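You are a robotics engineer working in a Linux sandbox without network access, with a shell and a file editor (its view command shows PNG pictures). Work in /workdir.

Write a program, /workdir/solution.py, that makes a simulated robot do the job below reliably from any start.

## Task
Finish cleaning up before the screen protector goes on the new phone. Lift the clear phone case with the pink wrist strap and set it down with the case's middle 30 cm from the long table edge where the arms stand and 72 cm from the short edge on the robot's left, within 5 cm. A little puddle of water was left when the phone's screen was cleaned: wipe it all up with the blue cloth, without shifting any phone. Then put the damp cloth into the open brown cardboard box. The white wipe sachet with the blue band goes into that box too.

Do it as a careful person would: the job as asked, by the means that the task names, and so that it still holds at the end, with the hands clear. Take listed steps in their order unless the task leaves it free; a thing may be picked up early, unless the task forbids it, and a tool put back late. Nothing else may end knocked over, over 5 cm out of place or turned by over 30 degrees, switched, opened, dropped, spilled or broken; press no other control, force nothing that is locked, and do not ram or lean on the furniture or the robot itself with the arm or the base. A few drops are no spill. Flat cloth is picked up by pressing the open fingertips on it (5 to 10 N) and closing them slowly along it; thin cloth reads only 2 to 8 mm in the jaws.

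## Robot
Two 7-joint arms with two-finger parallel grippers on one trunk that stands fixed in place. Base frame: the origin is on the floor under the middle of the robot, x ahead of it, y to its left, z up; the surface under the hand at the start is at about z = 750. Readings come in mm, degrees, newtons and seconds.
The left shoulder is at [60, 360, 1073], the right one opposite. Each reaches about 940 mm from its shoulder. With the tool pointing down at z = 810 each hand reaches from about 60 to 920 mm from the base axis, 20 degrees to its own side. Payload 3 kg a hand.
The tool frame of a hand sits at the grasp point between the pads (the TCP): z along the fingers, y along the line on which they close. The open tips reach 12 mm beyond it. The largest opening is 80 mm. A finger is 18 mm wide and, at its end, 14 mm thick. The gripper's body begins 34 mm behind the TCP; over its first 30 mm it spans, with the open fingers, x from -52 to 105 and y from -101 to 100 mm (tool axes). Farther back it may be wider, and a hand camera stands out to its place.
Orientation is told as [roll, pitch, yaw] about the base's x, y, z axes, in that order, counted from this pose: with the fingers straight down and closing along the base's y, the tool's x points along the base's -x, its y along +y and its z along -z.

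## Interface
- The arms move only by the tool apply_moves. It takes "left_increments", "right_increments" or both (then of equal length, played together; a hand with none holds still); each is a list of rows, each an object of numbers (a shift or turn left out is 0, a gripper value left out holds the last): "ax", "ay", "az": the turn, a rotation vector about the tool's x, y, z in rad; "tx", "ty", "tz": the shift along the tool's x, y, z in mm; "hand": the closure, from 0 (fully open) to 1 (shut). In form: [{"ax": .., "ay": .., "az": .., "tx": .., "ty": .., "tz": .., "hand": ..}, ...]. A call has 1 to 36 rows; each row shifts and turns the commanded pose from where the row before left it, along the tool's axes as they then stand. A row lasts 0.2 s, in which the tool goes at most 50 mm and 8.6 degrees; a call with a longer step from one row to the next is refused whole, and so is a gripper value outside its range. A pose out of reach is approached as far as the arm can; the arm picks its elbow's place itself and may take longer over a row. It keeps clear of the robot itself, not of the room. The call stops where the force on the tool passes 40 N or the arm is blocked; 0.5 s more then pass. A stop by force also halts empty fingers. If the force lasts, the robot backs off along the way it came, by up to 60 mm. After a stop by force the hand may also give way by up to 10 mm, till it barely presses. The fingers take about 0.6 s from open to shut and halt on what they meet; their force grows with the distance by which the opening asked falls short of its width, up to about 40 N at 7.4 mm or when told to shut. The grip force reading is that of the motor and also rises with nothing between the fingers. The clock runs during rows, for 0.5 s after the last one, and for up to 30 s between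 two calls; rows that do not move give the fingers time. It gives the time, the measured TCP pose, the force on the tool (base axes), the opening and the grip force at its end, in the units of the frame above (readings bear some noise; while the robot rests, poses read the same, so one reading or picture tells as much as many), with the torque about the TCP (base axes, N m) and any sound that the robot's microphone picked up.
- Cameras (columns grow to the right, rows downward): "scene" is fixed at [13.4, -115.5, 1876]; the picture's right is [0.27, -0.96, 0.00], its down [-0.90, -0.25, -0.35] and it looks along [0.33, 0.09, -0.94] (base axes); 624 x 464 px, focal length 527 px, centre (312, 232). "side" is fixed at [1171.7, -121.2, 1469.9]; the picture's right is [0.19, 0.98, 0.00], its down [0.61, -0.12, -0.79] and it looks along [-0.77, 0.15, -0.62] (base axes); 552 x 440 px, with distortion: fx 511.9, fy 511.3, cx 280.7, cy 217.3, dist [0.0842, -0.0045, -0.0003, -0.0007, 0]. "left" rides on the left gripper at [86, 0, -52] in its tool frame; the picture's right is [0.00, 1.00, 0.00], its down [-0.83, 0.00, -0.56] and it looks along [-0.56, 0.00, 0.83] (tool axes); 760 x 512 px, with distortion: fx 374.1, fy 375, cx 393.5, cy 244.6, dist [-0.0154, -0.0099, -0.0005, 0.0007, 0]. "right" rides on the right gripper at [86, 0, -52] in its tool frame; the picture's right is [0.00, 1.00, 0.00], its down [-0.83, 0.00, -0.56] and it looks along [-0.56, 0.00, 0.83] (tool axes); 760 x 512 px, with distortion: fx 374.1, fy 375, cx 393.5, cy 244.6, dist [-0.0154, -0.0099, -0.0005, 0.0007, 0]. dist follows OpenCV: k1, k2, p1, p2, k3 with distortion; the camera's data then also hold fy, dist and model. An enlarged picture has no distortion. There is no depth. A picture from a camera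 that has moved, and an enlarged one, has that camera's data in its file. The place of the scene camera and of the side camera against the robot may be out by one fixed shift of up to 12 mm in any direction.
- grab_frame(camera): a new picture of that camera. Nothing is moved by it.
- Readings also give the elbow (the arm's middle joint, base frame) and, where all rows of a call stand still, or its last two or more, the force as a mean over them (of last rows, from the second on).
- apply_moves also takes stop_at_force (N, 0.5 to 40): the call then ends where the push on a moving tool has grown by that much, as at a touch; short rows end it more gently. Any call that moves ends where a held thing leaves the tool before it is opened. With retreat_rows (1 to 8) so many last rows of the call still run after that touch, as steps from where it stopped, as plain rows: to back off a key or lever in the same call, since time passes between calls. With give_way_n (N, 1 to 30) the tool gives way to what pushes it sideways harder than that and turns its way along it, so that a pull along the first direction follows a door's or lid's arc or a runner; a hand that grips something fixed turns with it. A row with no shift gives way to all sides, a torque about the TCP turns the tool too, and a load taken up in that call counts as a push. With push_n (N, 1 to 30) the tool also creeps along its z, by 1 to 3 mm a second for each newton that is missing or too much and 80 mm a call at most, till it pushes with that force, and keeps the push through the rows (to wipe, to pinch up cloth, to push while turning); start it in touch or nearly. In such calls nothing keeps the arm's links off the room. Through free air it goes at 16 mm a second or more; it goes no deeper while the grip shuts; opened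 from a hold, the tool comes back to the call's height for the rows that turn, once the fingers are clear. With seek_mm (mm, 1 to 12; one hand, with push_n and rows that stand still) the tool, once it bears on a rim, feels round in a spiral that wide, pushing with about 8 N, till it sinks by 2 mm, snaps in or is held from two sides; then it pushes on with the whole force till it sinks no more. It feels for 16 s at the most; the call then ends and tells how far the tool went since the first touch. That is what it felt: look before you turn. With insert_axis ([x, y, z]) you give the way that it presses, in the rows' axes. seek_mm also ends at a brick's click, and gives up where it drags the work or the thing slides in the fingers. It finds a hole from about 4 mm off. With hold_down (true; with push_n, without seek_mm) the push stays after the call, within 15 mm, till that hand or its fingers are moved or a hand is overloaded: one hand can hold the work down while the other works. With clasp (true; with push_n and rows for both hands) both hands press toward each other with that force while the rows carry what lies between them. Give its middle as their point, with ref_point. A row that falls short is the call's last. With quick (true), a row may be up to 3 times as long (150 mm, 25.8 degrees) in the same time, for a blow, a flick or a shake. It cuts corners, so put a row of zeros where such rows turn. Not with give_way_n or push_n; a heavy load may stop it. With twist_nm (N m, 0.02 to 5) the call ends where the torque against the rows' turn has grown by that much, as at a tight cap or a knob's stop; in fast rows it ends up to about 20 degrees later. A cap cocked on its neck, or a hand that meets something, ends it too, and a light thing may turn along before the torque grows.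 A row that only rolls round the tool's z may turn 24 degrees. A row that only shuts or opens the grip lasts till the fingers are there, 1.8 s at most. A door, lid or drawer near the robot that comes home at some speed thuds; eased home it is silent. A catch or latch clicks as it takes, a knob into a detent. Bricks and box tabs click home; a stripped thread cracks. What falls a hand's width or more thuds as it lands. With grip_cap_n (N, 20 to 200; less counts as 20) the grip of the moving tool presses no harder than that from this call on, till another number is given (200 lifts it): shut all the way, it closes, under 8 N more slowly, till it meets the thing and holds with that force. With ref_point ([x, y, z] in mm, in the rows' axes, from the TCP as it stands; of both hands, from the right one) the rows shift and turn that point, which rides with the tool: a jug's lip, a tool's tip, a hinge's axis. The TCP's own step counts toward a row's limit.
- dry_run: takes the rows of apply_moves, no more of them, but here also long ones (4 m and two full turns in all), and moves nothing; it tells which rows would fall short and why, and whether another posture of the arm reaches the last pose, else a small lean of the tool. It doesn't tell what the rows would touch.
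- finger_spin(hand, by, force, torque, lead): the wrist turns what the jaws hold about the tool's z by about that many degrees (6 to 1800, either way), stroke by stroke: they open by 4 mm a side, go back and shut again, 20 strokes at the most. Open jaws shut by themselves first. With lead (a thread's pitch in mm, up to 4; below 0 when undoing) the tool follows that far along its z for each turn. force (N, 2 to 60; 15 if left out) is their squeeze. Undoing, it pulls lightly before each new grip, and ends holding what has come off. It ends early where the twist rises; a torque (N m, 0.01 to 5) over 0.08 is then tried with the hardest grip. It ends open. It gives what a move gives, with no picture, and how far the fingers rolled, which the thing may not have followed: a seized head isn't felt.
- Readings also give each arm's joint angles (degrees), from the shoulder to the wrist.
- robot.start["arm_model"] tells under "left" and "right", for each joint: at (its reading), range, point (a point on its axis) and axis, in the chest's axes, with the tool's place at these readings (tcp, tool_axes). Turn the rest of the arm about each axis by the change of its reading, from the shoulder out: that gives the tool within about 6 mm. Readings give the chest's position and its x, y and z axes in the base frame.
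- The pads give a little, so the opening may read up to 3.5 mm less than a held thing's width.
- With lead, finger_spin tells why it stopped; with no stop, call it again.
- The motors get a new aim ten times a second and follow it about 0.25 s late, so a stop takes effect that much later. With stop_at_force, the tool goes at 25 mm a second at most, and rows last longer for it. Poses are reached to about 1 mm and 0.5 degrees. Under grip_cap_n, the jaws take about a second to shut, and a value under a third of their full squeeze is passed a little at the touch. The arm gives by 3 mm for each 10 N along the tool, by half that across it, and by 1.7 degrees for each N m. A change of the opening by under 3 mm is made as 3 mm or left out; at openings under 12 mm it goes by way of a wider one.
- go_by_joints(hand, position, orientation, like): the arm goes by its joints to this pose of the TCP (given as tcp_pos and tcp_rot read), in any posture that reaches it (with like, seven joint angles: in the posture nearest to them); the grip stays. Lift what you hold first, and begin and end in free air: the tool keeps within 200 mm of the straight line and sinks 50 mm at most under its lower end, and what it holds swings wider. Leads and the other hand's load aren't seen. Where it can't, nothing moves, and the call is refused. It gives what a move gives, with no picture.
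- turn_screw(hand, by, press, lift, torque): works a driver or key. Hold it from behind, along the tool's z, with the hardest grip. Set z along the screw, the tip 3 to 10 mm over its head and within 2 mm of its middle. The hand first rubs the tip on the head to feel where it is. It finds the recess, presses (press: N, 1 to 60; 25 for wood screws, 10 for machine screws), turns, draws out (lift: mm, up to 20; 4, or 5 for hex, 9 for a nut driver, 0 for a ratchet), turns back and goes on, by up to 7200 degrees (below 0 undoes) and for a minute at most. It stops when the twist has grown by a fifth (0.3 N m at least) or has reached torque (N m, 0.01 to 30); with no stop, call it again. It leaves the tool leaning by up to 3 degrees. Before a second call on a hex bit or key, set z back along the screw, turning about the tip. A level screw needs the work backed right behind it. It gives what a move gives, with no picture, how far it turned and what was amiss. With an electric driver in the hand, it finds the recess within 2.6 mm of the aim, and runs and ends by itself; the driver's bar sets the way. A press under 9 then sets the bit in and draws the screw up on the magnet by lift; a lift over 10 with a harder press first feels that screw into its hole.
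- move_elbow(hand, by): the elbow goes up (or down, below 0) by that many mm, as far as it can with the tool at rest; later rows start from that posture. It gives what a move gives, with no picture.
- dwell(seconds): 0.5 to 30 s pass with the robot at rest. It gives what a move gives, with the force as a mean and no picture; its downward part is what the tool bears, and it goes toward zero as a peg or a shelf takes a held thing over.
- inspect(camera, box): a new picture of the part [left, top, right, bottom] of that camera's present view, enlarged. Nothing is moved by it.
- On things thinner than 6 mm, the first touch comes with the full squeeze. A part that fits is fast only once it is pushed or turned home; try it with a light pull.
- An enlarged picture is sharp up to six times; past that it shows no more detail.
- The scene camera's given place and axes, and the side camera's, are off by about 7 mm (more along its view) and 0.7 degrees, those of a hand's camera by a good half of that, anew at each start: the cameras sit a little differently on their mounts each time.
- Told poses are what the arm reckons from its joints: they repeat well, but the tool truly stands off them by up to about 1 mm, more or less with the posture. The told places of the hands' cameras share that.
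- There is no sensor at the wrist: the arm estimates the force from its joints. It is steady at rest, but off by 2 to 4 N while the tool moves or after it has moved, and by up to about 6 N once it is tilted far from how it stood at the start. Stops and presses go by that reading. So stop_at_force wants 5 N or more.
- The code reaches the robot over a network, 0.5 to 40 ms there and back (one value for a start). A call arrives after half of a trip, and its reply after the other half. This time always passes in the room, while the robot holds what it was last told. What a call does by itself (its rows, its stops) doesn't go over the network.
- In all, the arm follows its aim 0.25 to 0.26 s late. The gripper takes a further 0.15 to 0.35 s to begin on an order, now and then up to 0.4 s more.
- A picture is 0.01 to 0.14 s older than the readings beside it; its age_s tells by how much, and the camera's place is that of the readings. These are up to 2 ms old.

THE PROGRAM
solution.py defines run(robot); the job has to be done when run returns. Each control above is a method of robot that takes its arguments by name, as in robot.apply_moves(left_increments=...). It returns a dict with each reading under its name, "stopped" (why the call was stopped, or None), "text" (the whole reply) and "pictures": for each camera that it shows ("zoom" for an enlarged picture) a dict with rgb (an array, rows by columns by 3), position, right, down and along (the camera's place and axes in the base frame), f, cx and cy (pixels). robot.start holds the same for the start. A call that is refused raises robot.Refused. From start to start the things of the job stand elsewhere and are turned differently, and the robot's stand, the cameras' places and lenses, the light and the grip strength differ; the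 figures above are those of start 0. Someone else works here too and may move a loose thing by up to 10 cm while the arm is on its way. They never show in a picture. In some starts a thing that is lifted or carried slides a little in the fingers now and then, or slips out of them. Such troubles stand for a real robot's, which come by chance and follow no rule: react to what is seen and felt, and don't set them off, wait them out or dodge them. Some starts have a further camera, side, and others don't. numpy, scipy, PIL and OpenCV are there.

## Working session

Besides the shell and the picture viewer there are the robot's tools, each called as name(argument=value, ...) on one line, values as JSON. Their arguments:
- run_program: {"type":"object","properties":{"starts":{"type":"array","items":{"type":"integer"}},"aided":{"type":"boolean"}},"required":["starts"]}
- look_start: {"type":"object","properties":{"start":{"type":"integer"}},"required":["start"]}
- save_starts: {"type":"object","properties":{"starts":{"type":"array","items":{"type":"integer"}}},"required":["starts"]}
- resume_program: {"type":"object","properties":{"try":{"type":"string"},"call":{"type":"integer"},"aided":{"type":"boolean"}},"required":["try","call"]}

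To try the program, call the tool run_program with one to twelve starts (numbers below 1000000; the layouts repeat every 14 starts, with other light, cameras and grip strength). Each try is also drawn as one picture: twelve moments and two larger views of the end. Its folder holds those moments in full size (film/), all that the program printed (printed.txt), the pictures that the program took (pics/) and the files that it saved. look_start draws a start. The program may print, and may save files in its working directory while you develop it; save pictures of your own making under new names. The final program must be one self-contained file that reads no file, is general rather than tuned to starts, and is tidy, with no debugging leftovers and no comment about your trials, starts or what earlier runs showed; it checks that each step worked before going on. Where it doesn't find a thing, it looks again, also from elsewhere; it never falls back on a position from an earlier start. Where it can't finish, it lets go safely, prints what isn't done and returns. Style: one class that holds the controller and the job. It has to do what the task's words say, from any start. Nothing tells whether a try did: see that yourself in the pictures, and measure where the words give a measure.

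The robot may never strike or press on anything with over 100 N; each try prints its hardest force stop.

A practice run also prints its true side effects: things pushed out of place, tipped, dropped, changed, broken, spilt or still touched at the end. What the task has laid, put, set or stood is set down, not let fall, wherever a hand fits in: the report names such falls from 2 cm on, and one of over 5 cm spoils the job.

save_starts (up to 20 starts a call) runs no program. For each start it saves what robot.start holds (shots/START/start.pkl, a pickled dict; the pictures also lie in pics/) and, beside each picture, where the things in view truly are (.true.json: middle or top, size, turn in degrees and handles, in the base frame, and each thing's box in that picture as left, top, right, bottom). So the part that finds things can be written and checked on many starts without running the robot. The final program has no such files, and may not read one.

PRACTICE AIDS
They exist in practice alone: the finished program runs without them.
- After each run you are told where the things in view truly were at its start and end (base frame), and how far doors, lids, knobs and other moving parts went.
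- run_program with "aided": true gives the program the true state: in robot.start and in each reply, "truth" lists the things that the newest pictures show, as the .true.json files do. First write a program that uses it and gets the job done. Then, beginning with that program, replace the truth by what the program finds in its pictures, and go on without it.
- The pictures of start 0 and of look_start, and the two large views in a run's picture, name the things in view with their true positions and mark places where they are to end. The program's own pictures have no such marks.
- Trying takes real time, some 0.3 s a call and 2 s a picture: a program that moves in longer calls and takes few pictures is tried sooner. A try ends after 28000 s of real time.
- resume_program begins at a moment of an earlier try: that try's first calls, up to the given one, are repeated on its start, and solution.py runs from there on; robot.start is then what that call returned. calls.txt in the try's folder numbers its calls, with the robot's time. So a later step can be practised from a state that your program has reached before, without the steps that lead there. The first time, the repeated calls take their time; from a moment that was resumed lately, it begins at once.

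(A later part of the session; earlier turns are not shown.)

run_program(starts=[602,603,604,605,606,607,608,609,610,611,612,613])

```text
start 602: the program ran to its end; ended at 340 s after 158 calls; force stops 0; side effects: none; picture: runs/052_start602/film.png
truly, at the start (base frame, mm): clear phone case middle [572.0, 334.0, 758.0], turned -133.0 degrees; clear middle patch top [500.0, -270.0, 750.0], turned -90.0 degrees; wet wipe sachet middle [282.0, -119.0, 751.0], turned -116.0 degrees; open cardboard box middle [573.0, -20.0, 815.0], turned -90.0 degrees; microfibre cloth middle [344.0, 318.0, 751.0], its own corners [[262.0, 388.0, 751.0], [274.0, 241.0, 751.0], [421.0, 249.0, 751.0], [409.0, 396.0, 751.0]], 100% lying open; new phone middle [400.0, 150.0, 755.0], turned -90.0 degrees; screen protector middle [536.0, 354.0, 751.0], turned -170.0 degrees; backing film middle [540.0, 355.0, 751.0], turned -170.0 degrees; paper sleeve middle [534.0, 369.0, 752.0]; strap ring middle [640.0, 275.0, 756.0], turned to 0.1 degrees (shut -55.0, open 105.0); strap collar middle [647.0, 258.0, 756.0], turned to -0.8 degrees (shut -95.0, open 95.0); wrist strap middle [643.0, 203.0, 754.0]; felt squeegee middle [759.0, -185.0, 753.0], turned -78.0 degrees; fitting tray middle [785.0, -20.0, 756.0], turned -2.0 degrees
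truly, at the end (base frame, mm): clear phone case middle [496.0, -273.0, 756.0], turned 90.0 degrees; clear middle patch top [500.0, -270.0, 750.0], turned -90.0 degrees; wet wipe sachet middle [577.0, -15.0, 778.0], turned -115.0 degrees; open cardboard box middle [573.0, -20.0, 815.0], turned -90.0 degrees; microfibre cloth middle [560.0, -19.0, 765.0], its own corners [[524.0, 33.0, 758.0], [510.0, -51.0, 757.0], [597.0, -61.0, 756.0], [598.0, 45.0, 756.0]], 39% lying open; clear wrapper middle [433.0, -583.0, 752.0]; spare card holder middle [481.0, -691.0, 751.0], turned 96.0 degrees; square card middle [300.0, -608.0, 750.0], turned -80.0 degrees; star card middle [359.0, -513.0, 751.0], turned -90.0 degrees; circle card middle [400.0, -503.0, 750.0], turned -90.0 degrees; triangle card middle [419.0, -481.0, 751.0], turned -54.0 degrees; trapezium card middle [336.0, -491.0, 750.0], turned -86.0 degrees
truly, parts that move: strap ring turns from -55 (shut) to 105 (open) degrees: 0.1 at the start, -1.1 to 69.9 on the way, 41.1 at the end; strap collar turns from -95 (shut) to 95 (open) degrees: -0.8 at the start, -3 to 95 on the way, 0.1 at the end; new phone volume down key slides from 0 (shut) to 1 (open) mm: -0 at the start, -0 to -0 on the way, -0 at the end; new phone volume up key slides from 0 (shut) to 1 (open) mm: -0 at the start, -0 to -0 on the way, -0 at the end; new phone power key slides from 0 (shut) to 1 (open) mm: -0 at the start, -0 to -0 on the way, -0 at the end
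All done.

start 603: the program ran to its end; ended at 285 s after 130 calls; force stops 0; side effects: none; picture: runs/052_start603/film.png
truly, at the start (base frame, mm): clear phone case middle [572.0, 234.0, 758.0], turned -133.0 degrees; clear middle patch top [500.0, -370.0, 750.0], turned -90.0 degrees; wet wipe sachet middle [259.0, -184.0, 751.0], turned 93.0 degrees; open cardboard box middle [573.0, -120.0, 815.0], turned -90.0 degrees; microfibre cloth middle [344.0, 218.0, 751.0], its own corners [[262.0, 289.0, 751.0], [274.0, 141.0, 751.0], [421.0, 149.0, 751.0], [409.0, 296.0, 751.0]], 100% lying open; screen protector middle [536.0, 254.0, 751.0], turned -170.0 degrees; backing film middle [540.0, 255.0, 751.0], turned -170.0 degrees; paper sleeve middle [534.0, 269.0, 752.0]; strap collar middle [647.0, 158.0, 756.0], turned to -0.8 degrees (shut -95.0, open 95.0); wrist strap middle [643.0, 103.0, 754.0]; blue phone middle [800.0, 225.0, 755.0], turned -9.0 degrees; silicone phone case middle [800.0, 225.0, 755.0], turned -9.0 degrees; new phone middle [400.0, 50.0, 755.0], turned -90.0 degrees
truly, at the end (base frame, mm): clear phone case middle [503.0, -370.0, 756.0], turned -121.0 degrees; clear middle patch top [500.0, -370.0, 750.0], turned -90.0 degrees; wet wipe sachet middle [572.0, -117.0, 784.0], turned 82.0 degrees; open cardboard box middle [573.0, -120.0, 815.0], turned -90.0 degrees; microfibre cloth middle [562.0, -107.0, 769.0], its own corners [[554.0, -80.0, 757.0], [540.0, -134.0, 756.0], [540.0, -156.0, 756.0], [595.0, -57.0, 757.0]], 32% lying open; circle card middle [400.0, -603.0, 750.0], turned -90.0 degrees; clear wrapper middle [433.0, -683.0, 752.0]; triangle card middle [420.0, -581.0, 751.0], turned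 -54.0 degrees; star card middle [360.0, -613.0, 751.0], turned -90.0 degrees; card holder middle [462.0, -557.0, 752.0], turned -92.0 degrees; trapezium card middle [336.0, -591.0, 750.0], turned -85.0 degrees; square card middle [300.0, -708.0, 750.0], turned -80.0 degrees
truly, parts that move: strap collar turns from -95 (shut) to 95 (open) degrees: -0.8 at the start, -3.1 to 95 on the way, 0.1 at the end; strap ring turns from -55 (shut) to 105 (open) degrees: 0.1 at the start, -20.9 to 28.8 on the way, 28.6 at the end; new phone volume up key slides from 0 (shut) to 1 (open) mm: -0 at the start, -0 to -0 on the way, -0 at the end; new phone volume down key slides from 0 (shut) to 1 (open) mm: -0 at the start, -0 to -0 on the way, -0 at the end; new phone power key slides from 0 (shut) to 1 (open) mm: -0 at the start, -0 to -0 on the way, -0 at the end
All done.

start 604: the program ran to its end; ended at 258 s after 119 calls; force stops 0; side effects: none; picture: runs/052_start604/film.png
truly, at the start (base frame, mm): clear phone case middle [572.0, 234.0, 758.0], turned -133.0 degrees; clear middle patch top [500.0, -370.0, 750.0], turned -90.0 degrees; wet wipe sachet middle [335.0, -318.0, 751.0], turned -86.0 degrees; open cardboard box middle [536.0, -150.0, 815.0], turned -175.0 degrees; microfibre cloth middle [344.0, 218.0, 751.0], its own corners [[262.0, 289.0, 751.0], [274.0, 141.0, 751.0], [421.0, 149.0, 751.0], [409.0, 296.0, 751.0]], 100% lying open; strap collar middle [647.0, 158.0, 756.0], turned to -0.8 degrees (shut -95.0, open 95.0); wrist strap middle [643.0, 103.0, 754.0]; blue phone middle [800.0, 225.0, 755.0], turned -9.0 degrees; screen protector middle [536.0, 254.0, 751.0], turned -170.0 degrees; backing film middle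 [540.0, 255.0, 751.0], turned -170.0 degrees; silicone phone case middle [800.0, 225.0, 755.0], turned -9.0 degrees; paper sleeve middle [534.0, 269.0, 752.0]
truly, at the end (base frame, mm): clear phone case middle [501.0, -369.0, 756.0], turned -100.0 degrees; clear middle patch top [500.0, -370.0, 750.0], turned -90.0 degrees; wet wipe sachet middle [536.0, -140.0, 777.0], turned -21.0 degrees; open cardboard box middle [536.0, -150.0, 815.0], turned -175.0 degrees; microfibre cloth middle [536.0, -149.0, 764.0], its own corners [[602.0, -113.0, 756.0], [478.0, -108.0, 757.0], [485.0, -171.0, 757.0], [602.0, -162.0, 758.0]], 40% lying open; circle card middle [400.0, -603.0, 750.0], turned -90.0 degrees; clear wrapper middle [433.0, -683.0, 752.0]; star card middle [360.0, -613.0, 751.0], turned -90.0 degrees; triangle card middle [420.0, -581.0, 751.0], turned -54.0 degrees; card holder middle [462.0, -557.0, 752.0], turned -92.0 degrees; trapezium card middle [336.0, -591.0, 750.0], turned -85.0 degrees; square card middle [300.0, -708.0, 750.0], turned -80.0 degrees
truly, parts that move: strap collar turns from -95 (shut) to 95 (open) degrees: -0.8 at the start, -0.8 to 95 on the way, 0.1 at the end; strap ring turns from -55 (shut) to 105 (open) degrees: 0.1 at the start, -8.3 to 70.8 on the way, 33.9 at the end; new phone volume up key slides from 0 (shut) to 1 (open) mm: -0 at the start, -0 to -0 on the way, -0 at the end; new phone volume down key slides from 0 (shut) to 1 (open) mm: -0 at the start, -0 to -0 on the way, -0 at the end; new phone power key slides from 0 (shut) to 1 (open) mm: -0 at the start, -0 to -0 on the way, -0 at the end
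All done.

start 605: the program ran to its end; ended at 284 s after 130 calls; force stops 0; side effects: none; picture: runs/052_start605/film.png
truly, at the start (base frame, mm): clear phone case middle [622.0, 284.0, 758.0], turned -133.0 degrees; clear middle patch top [550.0, -320.0, 750.0], turned -90.0 degrees; wet wipe sachet middle [316.0, -48.0, 751.0], turned -140.0 degrees; open cardboard box middle [601.0, -104.0, 815.0], turned 7.0 degrees; microfibre cloth middle [394.0, 268.0, 751.0], its own corners [[312.0, 338.0, 751.0], [324.0, 191.0, 751.0], [471.0, 199.0, 751.0], [459.0, 346.0, 751.0]], 100% lying open; strap collar middle [697.0, 208.0, 756.0], turned to -0.8 degrees (shut -95.0, open 95.0); screen protector middle [586.0, 304.0, 751.0], turned -170.0 degrees; backing film middle [590.0, 305.0, 751.0], turned -170.0 degrees; paper sleeve middle [584.0, 319.0, 752.0]; wrist strap middle [693.0, 153.0, 754.0]; blue phone middle [850.0, 275.0, 755.0], turned -9.0 degrees; silicone phone case middle [850.0, 275.0, 755.0], turned -9.0 degrees
truly, at the end (base frame, mm): clear phone case middle [544.0, -314.0, 756.0], turned 110.0 degrees; clear middle patch top [550.0, -320.0, 750.0], turned -90.0 degrees; wet wipe sachet middle [598.0, -92.0, 774.0], turned -113.0 degrees; open cardboard box middle [601.0, -104.0, 815.0], turned 7.0 degrees; microfibre cloth middle [611.0, -103.0, 764.0], its own corners [[616.0, -46.0, 761.0], [554.0, -79.0, 757.0], [568.0, -151.0, 758.0], [675.0, -108.0, 760.0]], 41% lying open; clear wrapper middle [483.0, -633.0, 752.0]; star card middle [409.0, -563.0, 751.0], turned -90.0 degrees; square card middle [350.0, -658.0, 750.0], turned -80.0 degrees; circle card middle [450.0, -553.0, 750.0], turned -90.0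 degrees; trapezium card middle [386.0, -541.0, 750.0], turned -86.0 degrees; triangle card middle [469.0, -531.0, 751.0], turned -54.0 degrees; card holder middle [511.0, -507.0, 752.0], turned -92.0 degrees; spare card holder middle [531.0, -741.0, 751.0], turned 96.0 degrees
truly, parts that move: strap collar turns from -95 (shut) to 95 (open) degrees: -0.8 at the start, -5.4 to 95 on the way, 0.1 at the end; strap ring turns from -55 (shut) to 105 (open) degrees: 0.1 at the start, 0.1 to 75.4 on the way, 40.4 at the end; new phone volume up key slides from 0 (shut) to 1 (open) mm: -0 at the start, -0 to -0 on the way, -0 at the end; new phone volume down key slides from 0 (shut) to 1 (open) mm: -0 at the start, -0 to -0 on the way, -0 at the end; new phone power key slides from 0 (shut) to 1 (open) mm: -0 at the start, -0 to -0 on the way, -0 at the end
All done.

start 606: the program ran to its end; ended at 270 s after 127 calls; force stops 0; side effects: none; picture: runs/052_start606/film.png
truly, at the start (base frame, mm): clear phone case middle [572.0, 284.0, 758.0], turned -133.0 degrees; clear middle patch top [500.0, -320.0, 750.0], turned -90.0 degrees; wet wipe sachet middle [322.0, -94.0, 751.0], turned 175.0 degrees; open cardboard box middle [567.0, -104.0, 815.0], turned -7.0 degrees; microfibre cloth middle [344.0, 268.0, 751.0], its own corners [[262.0, 338.0, 751.0], [274.0, 191.0, 751.0], [421.0, 199.0, 751.0], [409.0, 346.0, 751.0]], 100% lying open; screen protector middle [536.0, 304.0, 751.0], turned -170.0 degrees; backing film middle [540.0, 305.0, 751.0], turned -170.0 degrees; paper sleeve middle [534.0, 319.0, 752.0]; strap collar middle [647.0, 208.0, 756.0], turned to -0.8 degrees (shut -95.0, open 95.0); wrist strap middle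 [643.0, 153.0, 754.0]; new phone middle [400.0, 100.0, 755.0], turned -90.0 degrees; new phone volume up key middle [448.0, 62.0, 756.0], slid to -0.0 (shut 0.0, open 1.0); new phone volume down key middle [433.0, 62.0, 756.0], slid to -0.0 (shut 0.0, open 1.0)
truly, at the end (base frame, mm): clear phone case middle [488.0, -315.0, 756.0], turned 60.0 degrees; clear middle patch top [500.0, -320.0, 750.0], turned -90.0 degrees; wet wipe sachet middle [565.0, -105.0, 778.0], turned -163.0 degrees; open cardboard box middle [567.0, -104.0, 815.0], turned -7.0 degrees; microfibre cloth middle [574.0, -108.0, 765.0], its own corners [[619.0, -72.0, 757.0], [513.0, -69.0, 757.0], [518.0, -135.0, 757.0], [632.0, -126.0, 759.0]], 40% lying open; clear wrapper middle [433.0, -633.0, 752.0]; circle card middle [400.0, -553.0, 750.0], turned -90.0 degrees; star card middle [359.0, -563.0, 751.0], turned -90.0 degrees; triangle card middle [419.0, -531.0, 751.0], turned -54.0 degrees; square card middle [300.0, -658.0, 750.0], turned -80.0 degrees; trapezium card middle [336.0, -541.0, 750.0], turned -86.0 degrees; card holder middle [461.0, -507.0, 752.0], turned -92.0 degrees; spare card holder middle [481.0, -741.0, 751.0], turned 96.0 degrees
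truly, parts that move: strap collar turns from -95 (shut) to 95 (open) degrees: -0.8 at the start, -4.7 to 95 on the way, 0.1 at the end; new phone volume up key slides from 0 (shut) to 1 (open) mm: -0 at the start, -0 to -0 on the way, -0 at the end; new phone volume down key slides from 0 (shut) to 1 (open) mm: -0 at the start, -0 to -0 on the way, -0 at the end; strap ring turns from -55 (shut) to 105 (open) degrees: 0.1 at the start, -12.6 to 32 on the way, 32 at the end; new phone power key slides from 0 (shut) to 1 (open) mm: -0 at the start, -0 to -0 on the way, -0 at the end
All done.

start 607: the program ran to its end; ended at 337 s after 159 calls; force stops 0; side effects: none; picture: runs/052_start607/film.png
truly, at the start (base frame, mm): clear phone case middle [622.0, 334.0, 758.0], turned -133.0 degrees; clear middle patch top [550.0, -270.0, 750.0], turned -90.0 degrees; wet wipe sachet middle [362.0, -218.0, 751.0], turned 89.0 degrees; open cardboard box middle [661.0, 21.0, 815.0], turned -93.0 degrees; microfibre cloth middle [394.0, 318.0, 751.0], its own corners [[312.0, 388.0, 751.0], [324.0, 241.0, 751.0], [471.0, 249.0, 751.0], [459.0, 396.0, 751.0]], 100% lying open; screen protector middle [586.0, 354.0, 751.0], turned -170.0 degrees; backing film middle [590.0, 355.0, 751.0], turned -170.0 degrees; paper sleeve middle [584.0, 369.0, 752.0]; strap ring middle [690.0, 275.0, 756.0], turned to 0.1 degrees (shut -55.0, open 105.0); strap collar middle [697.0, 258.0, 756.0], turned to -0.8 degrees (shut -95.0, open 95.0); wrist strap middle [693.0, 203.0, 754.0]; new phone middle [450.0, 150.0, 755.0], turned -90.0 degrees; new phone volume up key middle [498.0, 112.0, 756.0], slid to -0.0 (shut 0.0, open 1.0); new phone volume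 down key middle [483.0, 112.0, 756.0], slid to -0.0 (shut 0.0, open 1.0); felt squeegee middle [809.0, -185.0, 753.0], turned -78.0 degrees; fitting tray middle [835.0, -20.0, 756.0], turned -2.0 degrees
truly, at the end (base frame, mm): clear phone case middle [559.0, -275.0, 756.0], turned 26.0 degrees; clear middle patch top [550.0, -270.0, 750.0], turned -90.0 degrees; wet wipe sachet middle [636.0, 24.0, 772.0], turned 173.0 degrees; open cardboard box middle [661.0, 21.0, 815.0], turned -93.0 degrees; microfibre cloth middle [661.0, 15.0, 765.0], its own corners [[666.0, 82.0, 756.0], [642.0, -50.0, 758.0], [679.0, -50.0, 757.0], [674.0, 73.0, 760.0]], 34% lying open; square card middle [350.0, -608.0, 750.0], turned -80.0 degrees; clear wrapper middle [483.0, -583.0, 752.0]; star card middle [409.0, -513.0, 751.0], turned -90.0 degrees; spare card holder middle [531.0, -691.0, 751.0], turned 96.0 degrees; circle card middle [450.0, -503.0, 750.0], turned -90.0 degrees; trapezium card middle [386.0, -491.0, 750.0], turned -86.0 degrees; triangle card middle [469.0, -481.0, 751.0], turned -54.0 degrees
truly, parts that move: strap ring turns from -55 (shut) to 105 (open) degrees: 0.1 at the start, -14.2 to 58.2 on the way, 58 at the end; strap collar turns from -95 (shut) to 95 (open) degrees: -0.8 at the start, -0.9 to 91.3 on the way, 0.1 at the end; new phone volume up key slides from 0 (shut) to 1 (open) mm: -0 at the start, -0 to -0 on the way, -0 at the end; new phone volume down key slides from 0 (shut) to 1 (open) mm: -0 at the start, -0 to -0 on the way, -0 at the end; new phone power key slides from 0 (shut) to 1 (open) mm: -0 at the start, -0 to -0 on the way, -0 at the end
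Trouble: the sachet slipped out of the fingers
All done.

start 608: the program ran to its end; ended at 274 s after 129 calls; force stops 0; side effects: none; picture: runs/052_start608/film.png
truly, at the start (base frame, mm): clear phone case middle [572.0, 334.0, 758.0], turned -133.0 degrees; clear middle patch top [500.0, -270.0, 750.0], turned -90.0 degrees; wet wipe sachet middle [348.0, -186.0, 751.0], turned -109.0 degrees; open cardboard box middle [561.0, -24.0, 815.0], turned -12.0 degrees; microfibre cloth middle [344.0, 318.0, 751.0], its own corners [[262.0, 388.0, 751.0], [274.0, 241.0, 751.0], [421.0, 249.0, 751.0], [409.0, 396.0, 751.0]], 100% lying open; paper sleeve middle [534.0, 369.0, 752.0]; screen protector middle [536.0, 354.0, 751.0], turned -170.0 degrees; backing film middle [540.0, 355.0, 751.0], turned -170.0 degrees; strap collar middle [647.0, 258.0, 756.0], turned to -0.8 degrees (shut -95.0, open 95.0); felt squeegee middle [759.0, -185.0, 753.0], turned -78.0 degrees; wrist strap middle [643.0, 203.0, 754.0]
truly, at the end (base frame, mm): clear phone case middle [493.0, -283.0, 756.0], turned -70.0 degrees; clear middle patch top [500.0, -270.0, 750.0], turned -90.0 degrees; wet wipe sachet middle [570.0, -11.0, 776.0], turned -66.0 degrees; open cardboard box middle [561.0, -24.0, 815.0], turned -12.0 degrees; microfibre cloth middle [556.0, -23.0, 765.0], its own corners [[601.0, -6.0, 756.0], [507.0, -1.0, 757.0], [479.0, -37.0, 757.0], [614.0, -49.0, 757.0]], 40% lying open; clear wrapper middle [433.0, -583.0, 752.0]; spare card holder middle [481.0, -691.0, 751.0], turned 96.0 degrees; square card middle [300.0, -608.0, 750.0], turned -80.0 degrees; star card middle [359.0, -513.0, 751.0], turned -90.0 degrees; circle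 card middle [400.0, -503.0, 750.0], turned -90.0 degrees; triangle card middle [419.0, -481.0, 751.0], turned -54.0 degrees
truly, parts that move: strap collar turns from -95 (shut) to 95 (open) degrees: -0.8 at the start, -1.2 to 95 on the way, 0.1 at the end; new phone volume up key slides from 0 (shut) to 1 (open) mm: -0 at the start, -0 to -0 on the way, -0 at the end; strap ring turns from -55 (shut) to 105 (open) degrees: 0.1 at the start, 0.1 to 40.7 on the way, 40.7 at the end; new phone volume down key slides from 0 (shut) to 1 (open) mm: -0 at the start, -0 to -0 on the way, -0 at the end; new phone power key slides from 0 (shut) to 1 (open) mm: -0 at the start, -0 to -0 on the way, -0 at the end
All done.

start 609: the program ran to its end; ended at 279 s after 126 calls; force stops 0; side effects: none; picture: runs/052_start609/film.png
truly, at the start (base frame, mm): clear phone case middle [622.0, 334.0, 758.0], turned -133.0 degrees; clear middle patch top [550.0, -270.0, 750.0], turned -90.0 degrees; wet wipe sachet middle [389.0, -260.0, 751.0], turned 4.0 degrees; open cardboard box middle [624.0, -62.0, 815.0], turned 1.0 degrees; microfibre cloth middle [394.0, 318.0, 751.0], its own corners [[312.0, 388.0, 751.0], [324.0, 241.0, 751.0], [471.0, 249.0, 751.0], [459.0, 396.0, 751.0]], 100% lying open; new phone middle [450.0, 150.0, 755.0], turned -90.0 degrees; felt squeegee middle [809.0, -185.0, 753.0], turned -78.0 degrees; screen protector middle [586.0, 354.0, 751.0], turned -170.0 degrees; backing film middle [590.0, 355.0, 751.0], turned -170.0 degrees; paper sleeve middle [584.0, 369.0, 752.0]; strap ring middle [690.0, 275.0, 756.0], turned to 0.1 degrees (shut -55.0, open 105.0); wrist strap middle [693.0, 203.0, 754.0]; strap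 collar middle [697.0, 258.0, 756.0], turned to -0.8 degrees (shut -95.0, open 95.0); fitting tray middle [835.0, -20.0, 756.0], turned -2.0 degrees
truly, at the end (base frame, mm): clear phone case middle [540.0, -283.0, 756.0], turned 30.0 degrees; clear middle patch top [550.0, -270.0, 750.0], turned -90.0 degrees; wet wipe sachet middle [632.0, -71.0, 778.0], turned 47.0 degrees; open cardboard box middle [626.0, -63.0, 815.0], turned 2.0 degrees; microfibre cloth middle [625.0, -59.0, 767.0], its own corners [[680.0, -18.0, 757.0], [560.0, -49.0, 756.0], [598.0, -85.0, 757.0], [669.0, -76.0, 757.0]], 34% lying open; square card middle [350.0, -608.0, 750.0], turned -80.0 degrees; clear wrapper middle [483.0, -583.0, 752.0]; star card middle [409.0, -513.0, 751.0], turned -90.0 degrees; circle card middle [450.0, -503.0, 750.0], turned -90.0 degrees; spare card holder middle [531.0, -691.0, 751.0], turned 96.0 degrees; trapezium card middle [386.0, -491.0, 750.0], turned -86.0 degrees
truly, parts that move: strap ring turns from -55 (shut) to 105 (open) degrees: 0.1 at the start, -15.2 to 30.3 on the way, 30.2 at the end; strap collar turns from -95 (shut) to 95 (open) degrees: -0.8 at the start, -0.8 to 94.2 on the way, 0.1 at the end; new phone volume up key slides from 0 (shut) to 1 (open) mm: -0 at the start, -0 to -0 on the way, -0 at the end; new phone volume down key slides from 0 (shut) to 1 (open) mm: -0 at the start, -0 to -0 on the way, -0 at the end; new phone power key slides from 0 (shut) to 1 (open) mm: -0 at the start, -0 to -0 on the way, -0 at the end
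All done.

start 610: the program ran to its end; ended at 270 s after 126 calls; force stops 0; side effects: none; picture: runs/052_start610/film.png
truly, at the start (base frame, mm): clear phone case middle [572.0, 234.0, 758.0], turned -133.0 degrees; clear middle patch top [500.0, -370.0, 750.0], turned -90.0 degrees; wet wipe sachet middle [291.0, -172.0, 751.0], turned 104.0 degrees; open cardboard box middle [542.0, -120.0, 815.0], turned -178.0 degrees; microfibre cloth middle [344.0, 218.0, 751.0], its own corners [[262.0, 288.0, 751.0], [274.0, 141.0, 751.0], [421.0, 149.0, 751.0], [409.0, 296.0, 751.0]], 100% lying open; felt squeegee middle [759.0, -285.0, 753.0], turned -78.0 degrees; strap ring middle [640.0, 175.0, 756.0], turned to 0.1 degrees (shut -55.0, open 105.0); strap collar middle [647.0, 158.0, 756.0], turned to -0.8 degrees (shut -95.0, open 95.0); screen protector middle [536.0, 254.0, 751.0], turned -170.0 degrees; backing film middle [540.0, 255.0, 751.0], turned -170.0 degrees; paper sleeve middle [534.0, 269.0, 752.0]; fitting tray middle [785.0, -120.0, 756.0], turned -2.0 degrees; wrist strap middle [643.0, 103.0, 754.0]
truly, at the end (base frame, mm): clear phone case middle [504.0, -375.0, 756.0], turned -120.0 degrees; clear middle patch top [500.0, -370.0, 750.0], turned -90.0 degrees; wet wipe sachet middle [543.0, -112.0, 774.0], turned 124.0 degrees; open cardboard box middle [542.0, -120.0, 815.0], turned -178.0 degrees; microfibre cloth middle [541.0, -116.0, 763.0], its own corners [[571.0, -77.0, 757.0], [514.0, -68.0, 757.0], [474.0, -163.0, 757.0], [604.0, -104.0, 758.0]], 40% lying open; circle card middle [400.0, -603.0, 750.0], turned -90.0 degrees; clear wrapper middle [433.0, -683.0, 752.0]; triangle card middle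 [419.0, -581.0, 751.0], turned -54.0 degrees; star card middle [359.0, -613.0, 751.0], turned -90.0 degrees; card holder middle [461.0, -557.0, 752.0], turned -92.0 degrees; trapezium card middle [336.0, -591.0, 750.0], turned -86.0 degrees; square card middle [300.0, -708.0, 750.0], turned -80.0 degrees
truly, parts that move: strap ring turns from -55 (shut) to 105 (open) degrees: 0.1 at the start, -4.5 to 51.5 on the way, 36.8 at the end; strap collar turns from -95 (shut) to 95 (open) degrees: -0.8 at the start, -2.1 to 95 on the way, 0.1 at the end; new phone volume up key slides from 0 (shut) to 1 (open) mm: -0 at the start, -0 to -0 on the way, -0 at the end; new phone volume down key slides from 0 (shut) to 1 (open) mm: -0 at the start, -0 to -0 on the way, -0 at the end; new phone power key slides from 0 (shut) to 1 (open) mm: -0 at the start, -0 to -0 on the way, -0 at the end
All done.

start 611: the program ran to its end; ended at 315 s after 150 calls; force stops 0; side effects: none; picture: runs/052_start611/film.png
truly, at the start (base frame, mm): clear phone case middle [572.0, 234.0, 758.0], turned -133.0 degrees; clear middle patch top [500.0, -370.0, 750.0], turned -90.0 degrees; wet wipe sachet middle [431.0, -66.0, 751.0], turned -8.0 degrees; open cardboard box middle [573.0, -120.0, 815.0], turned -90.0 degrees; microfibre cloth middle [344.0, 218.0, 751.0], its own corners [[262.0, 288.0, 751.0], [274.0, 141.0, 751.0], [421.0, 149.0, 751.0], [409.0, 296.0, 751.0]], 100% lying open; paper sleeve middle [534.0, 269.0, 752.0]; screen protector middle [536.0, 254.0, 751.0], turned -170.0 degrees; backing film middle [540.0, 255.0, 751.0], turned -170.0 degrees; strap collar middle [647.0, 158.0, 756.0], turned to -0.8 degrees (shut -95.0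, open 95.0)
truly, at the end (base frame, mm): clear phone case middle [506.0, -376.0, 756.0], turned -110.0 degrees; clear middle patch top [500.0, -370.0, 750.0], turned -90.0 degrees; wet wipe sachet middle [566.0, -110.0, 778.0], turned -28.0 degrees; open cardboard box middle [573.0, -120.0, 815.0], turned -90.0 degrees; microfibre cloth middle [568.0, -118.0, 764.0], its own corners [[536.0, -62.0, 757.0], [531.0, -141.0, 757.0], [550.0, -167.0, 760.0], [597.0, -55.0, 756.0]], 38% lying open; circle card middle [400.0, -603.0, 750.0], turned -90.0 degrees; clear wrapper middle [433.0, -683.0, 752.0]; star card middle [359.0, -613.0, 751.0], turned -90.0 degrees; triangle card middle [419.0, -581.0, 751.0], turned -54.0 degrees; card holder middle [461.0, -557.0, 752.0], turned -92.0 degrees; trapezium card middle [336.0, -591.0, 750.0], turned -86.0 degrees; square card middle [300.0, -708.0, 750.0], turned -80.0 degrees
truly, parts that move: strap collar turns from -95 (shut) to 95 (open) degrees: -0.8 at the start, -2.8 to 94.7 on the way, 0.1 at the end; strap ring turns from -55 (shut) to 105 (open) degrees: 0.1 at the start, -0.9 to 41.5 on the way, 29.8 at the end; new phone volume up key slides from 0 (shut) to 1 (open) mm: -0 at the start, -0 to -0 on the way, -0 at the end; new phone volume down key slides from 0 (shut) to 1 (open) mm: -0 at the start, -0 to -0 on the way, -0 at the end; new phone power key slides from 0 (shut) to 1 (open) mm: -0 at the start, -0 to -0 on the way, -0 at the end
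Trouble: the case has been moved
All done.

start 612: the program ran to its end; ended at 284 s after 142 calls; force stops 0; side effects: none; picture: runs/052_start612/film.png
truly, at the start (base frame, mm): clear phone case middle [622.0, 284.0, 758.0], turned -133.0 degrees; clear middle patch top [550.0, -320.0, 750.0], turned -90.0 degrees; wet wipe sachet middle [277.0, 91.0, 751.0], turned 80.0 degrees; open cardboard box middle [513.0, -101.0, 815.0], turned 175.0 degrees; microfibre cloth middle [394.0, 268.0, 751.0], its own corners [[312.0, 338.0, 751.0], [324.0, 191.0, 751.0], [471.0, 199.0, 751.0], [459.0, 346.0, 751.0]], 100% lying open; paper sleeve middle [584.0, 319.0, 752.0]; screen protector middle [586.0, 304.0, 751.0], turned -170.0 degrees; backing film middle [590.0, 305.0, 751.0], turned -170.0 degrees; strap collar middle [697.0, 208.0, 756.0], turned to -0.8 degrees (shut -95.0, open 95.0); felt squeegee middle [809.0, -235.0, 753.0], turned -78.0 degrees; wrist strap middle [693.0, 153.0, 754.0]; new phone volume up key middle [498.0, 62.0, 756.0], slid to -0.0 (shut 0.0, open 1.0); fitting tray middle [835.0, -70.0, 756.0], turned -2.0 degrees
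truly, at the end (base frame, mm): clear phone case middle [520.0, -316.0, 756.0], turned 119.0 degrees; clear middle patch top [550.0, -320.0, 750.0], turned -90.0 degrees; wet wipe sachet middle [515.0, -104.0, 777.0], turned 42.0 degrees; open cardboard box middle [513.0, -101.0, 815.0], turned 175.0 degrees; microfibre cloth middle [512.0, -93.0, 765.0], its own corners [[558.0, -37.0, 757.0], [484.0, -44.0, 757.0], [447.0, -111.0, 759.0], [548.0, -107.0, 768.0]], 44% lying open; clear wrapper middle [483.0, -633.0, 752.0]; star card middle [409.0, -563.0, 751.0], turned -90.0 degrees; square card middle [350.0, -658.0, 750.0], turned -80.0 degrees; circle card middle [450.0, -553.0, 750.0], turned -90.0 degrees; trapezium card middle [386.0, -541.0, 750.0], turned -86.0 degrees; triangle card middle [469.0, -531.0, 751.0], turned -54.0 degrees; card holder middle [511.0, -507.0, 752.0], turned -92.0 degrees
truly, parts that move: strap collar turns from -95 (shut) to 95 (open) degrees: -0.8 at the start, -0.8 to 95 on the way, 0.1 at the end; new phone volume up key slides from 0 (shut) to 1 (open) mm: -0 at the start, -0 to -0 on the way, -0 at the end; strap ring turns from -55 (shut) to 105 (open) degrees: 0.1 at the start, 0.1 to 75.1 on the way, 38.7 at the end; new phone volume down key slides from 0 (shut) to 1 (open) mm: -0 at the start, -0 to -0 on the way, -0 at the end; new phone power key slides from 0 (shut) to 1 (open) mm: -0 at the start, -0 to -0 on the way, -0 at the end
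Trouble: the sachet has been moved
All done.

start 613: the program ran to its end; ended at 337 s after 159 calls; force stops 0; side effects: none; picture: runs/052_start613/film.png
truly, at the start (base frame, mm): clear phone case middle [622.0, 234.0, 758.0], turned -133.0 degrees; clear middle patch top [550.0, -370.0, 750.0], turned -90.0 degrees; wet wipe sachet middle [465.0, -164.0, 751.0], turned 124.0 degrees; open cardboard box middle [623.0, -120.0, 815.0], turned -90.0 degrees; microfibre cloth middle [394.0, 218.0, 751.0], its own corners [[312.0, 289.0, 751.0], [324.0, 141.0, 751.0], [471.0, 149.0, 751.0], [459.0, 296.0, 751.0]], 100% lying open; paper sleeve middle [584.0, 269.0, 752.0]; screen protector middle [586.0, 254.0, 751.0], turned -170.0 degrees; backing film middle [590.0, 255.0, 751.0], turned -170.0 degrees; new phone middle [450.0, 50.0, 755.0], turned -90.0 degrees; new phone volume down key middle [483.0, 12.0, 756.0], slid to -0.0 (shut 0.0, open 1.0); new phone power key middle [462.0, 12.0, 756.0], slid to -0.0 (shut 0.0, open 1.0); new phone volume up key middle [498.0, 12.0, 756.0], slid to -0.0 (shut 0.0, open 1.0); strap collar middle [697.0, 158.0, 756.0], turned to -0.8 degrees (shut -95.0, open 95.0)
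truly, at the end (base frame, mm): clear phone case middle [555.0, -380.0, 756.0], turned -150.0 degrees; clear middle patch top [550.0, -370.0, 750.0], turned -90.0 degrees; wet wipe sachet middle [621.0, -120.0, 774.0], turned 85.0 degrees; open cardboard box middle [623.0, -120.0, 815.0], turned -90.0 degrees; microfibre cloth middle [616.0, -119.0, 762.0], its own corners [[582.0, -55.0, 757.0], [574.0, -133.0, 757.0], [628.0, -182.0, 757.0], [627.0, -49.0, 757.0]], 42% lying open; star card middle [410.0, -613.0, 751.0], turned -90.0 degrees; trapezium card middle [386.0, -591.0, 750.0], turned -85.0 degrees; circle card middle [450.0, -603.0, 750.0], turned -90.0 degrees; triangle card middle [470.0, -581.0, 751.0], turned -54.0 degrees; clear wrapper middle [483.0, -683.0, 752.0]; square card middle [350.0, -708.0, 750.0], turned -80.0 degrees; card holder middle [512.0, -557.0, 752.0], turned -92.0 degrees
truly, parts that move: new phone volume down key slides from 0 (shut) to 1 (open) mm: -0 at the start, -0 to -0 on the way, -0 at the end; new phone power key slides from 0 (shut) to 1 (open) mm: -0 at the start, -0 to -0 on the way, -0 at the end; new phone volume up key slides from 0 (shut) to 1 (open) mm: -0 at the start, -0 to -0 on the way, -0 at the end; strap collar turns from -95 (shut) to 95 (open) degrees: -0.8 at the start, -2.2 to 94.8 on the way, 0.1 at the end; strap ring turns from -55 (shut) to 105 (open) degrees: 0.1 at the start, 0.1 to 50.8 on the way, 37 at the end
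All done.
```

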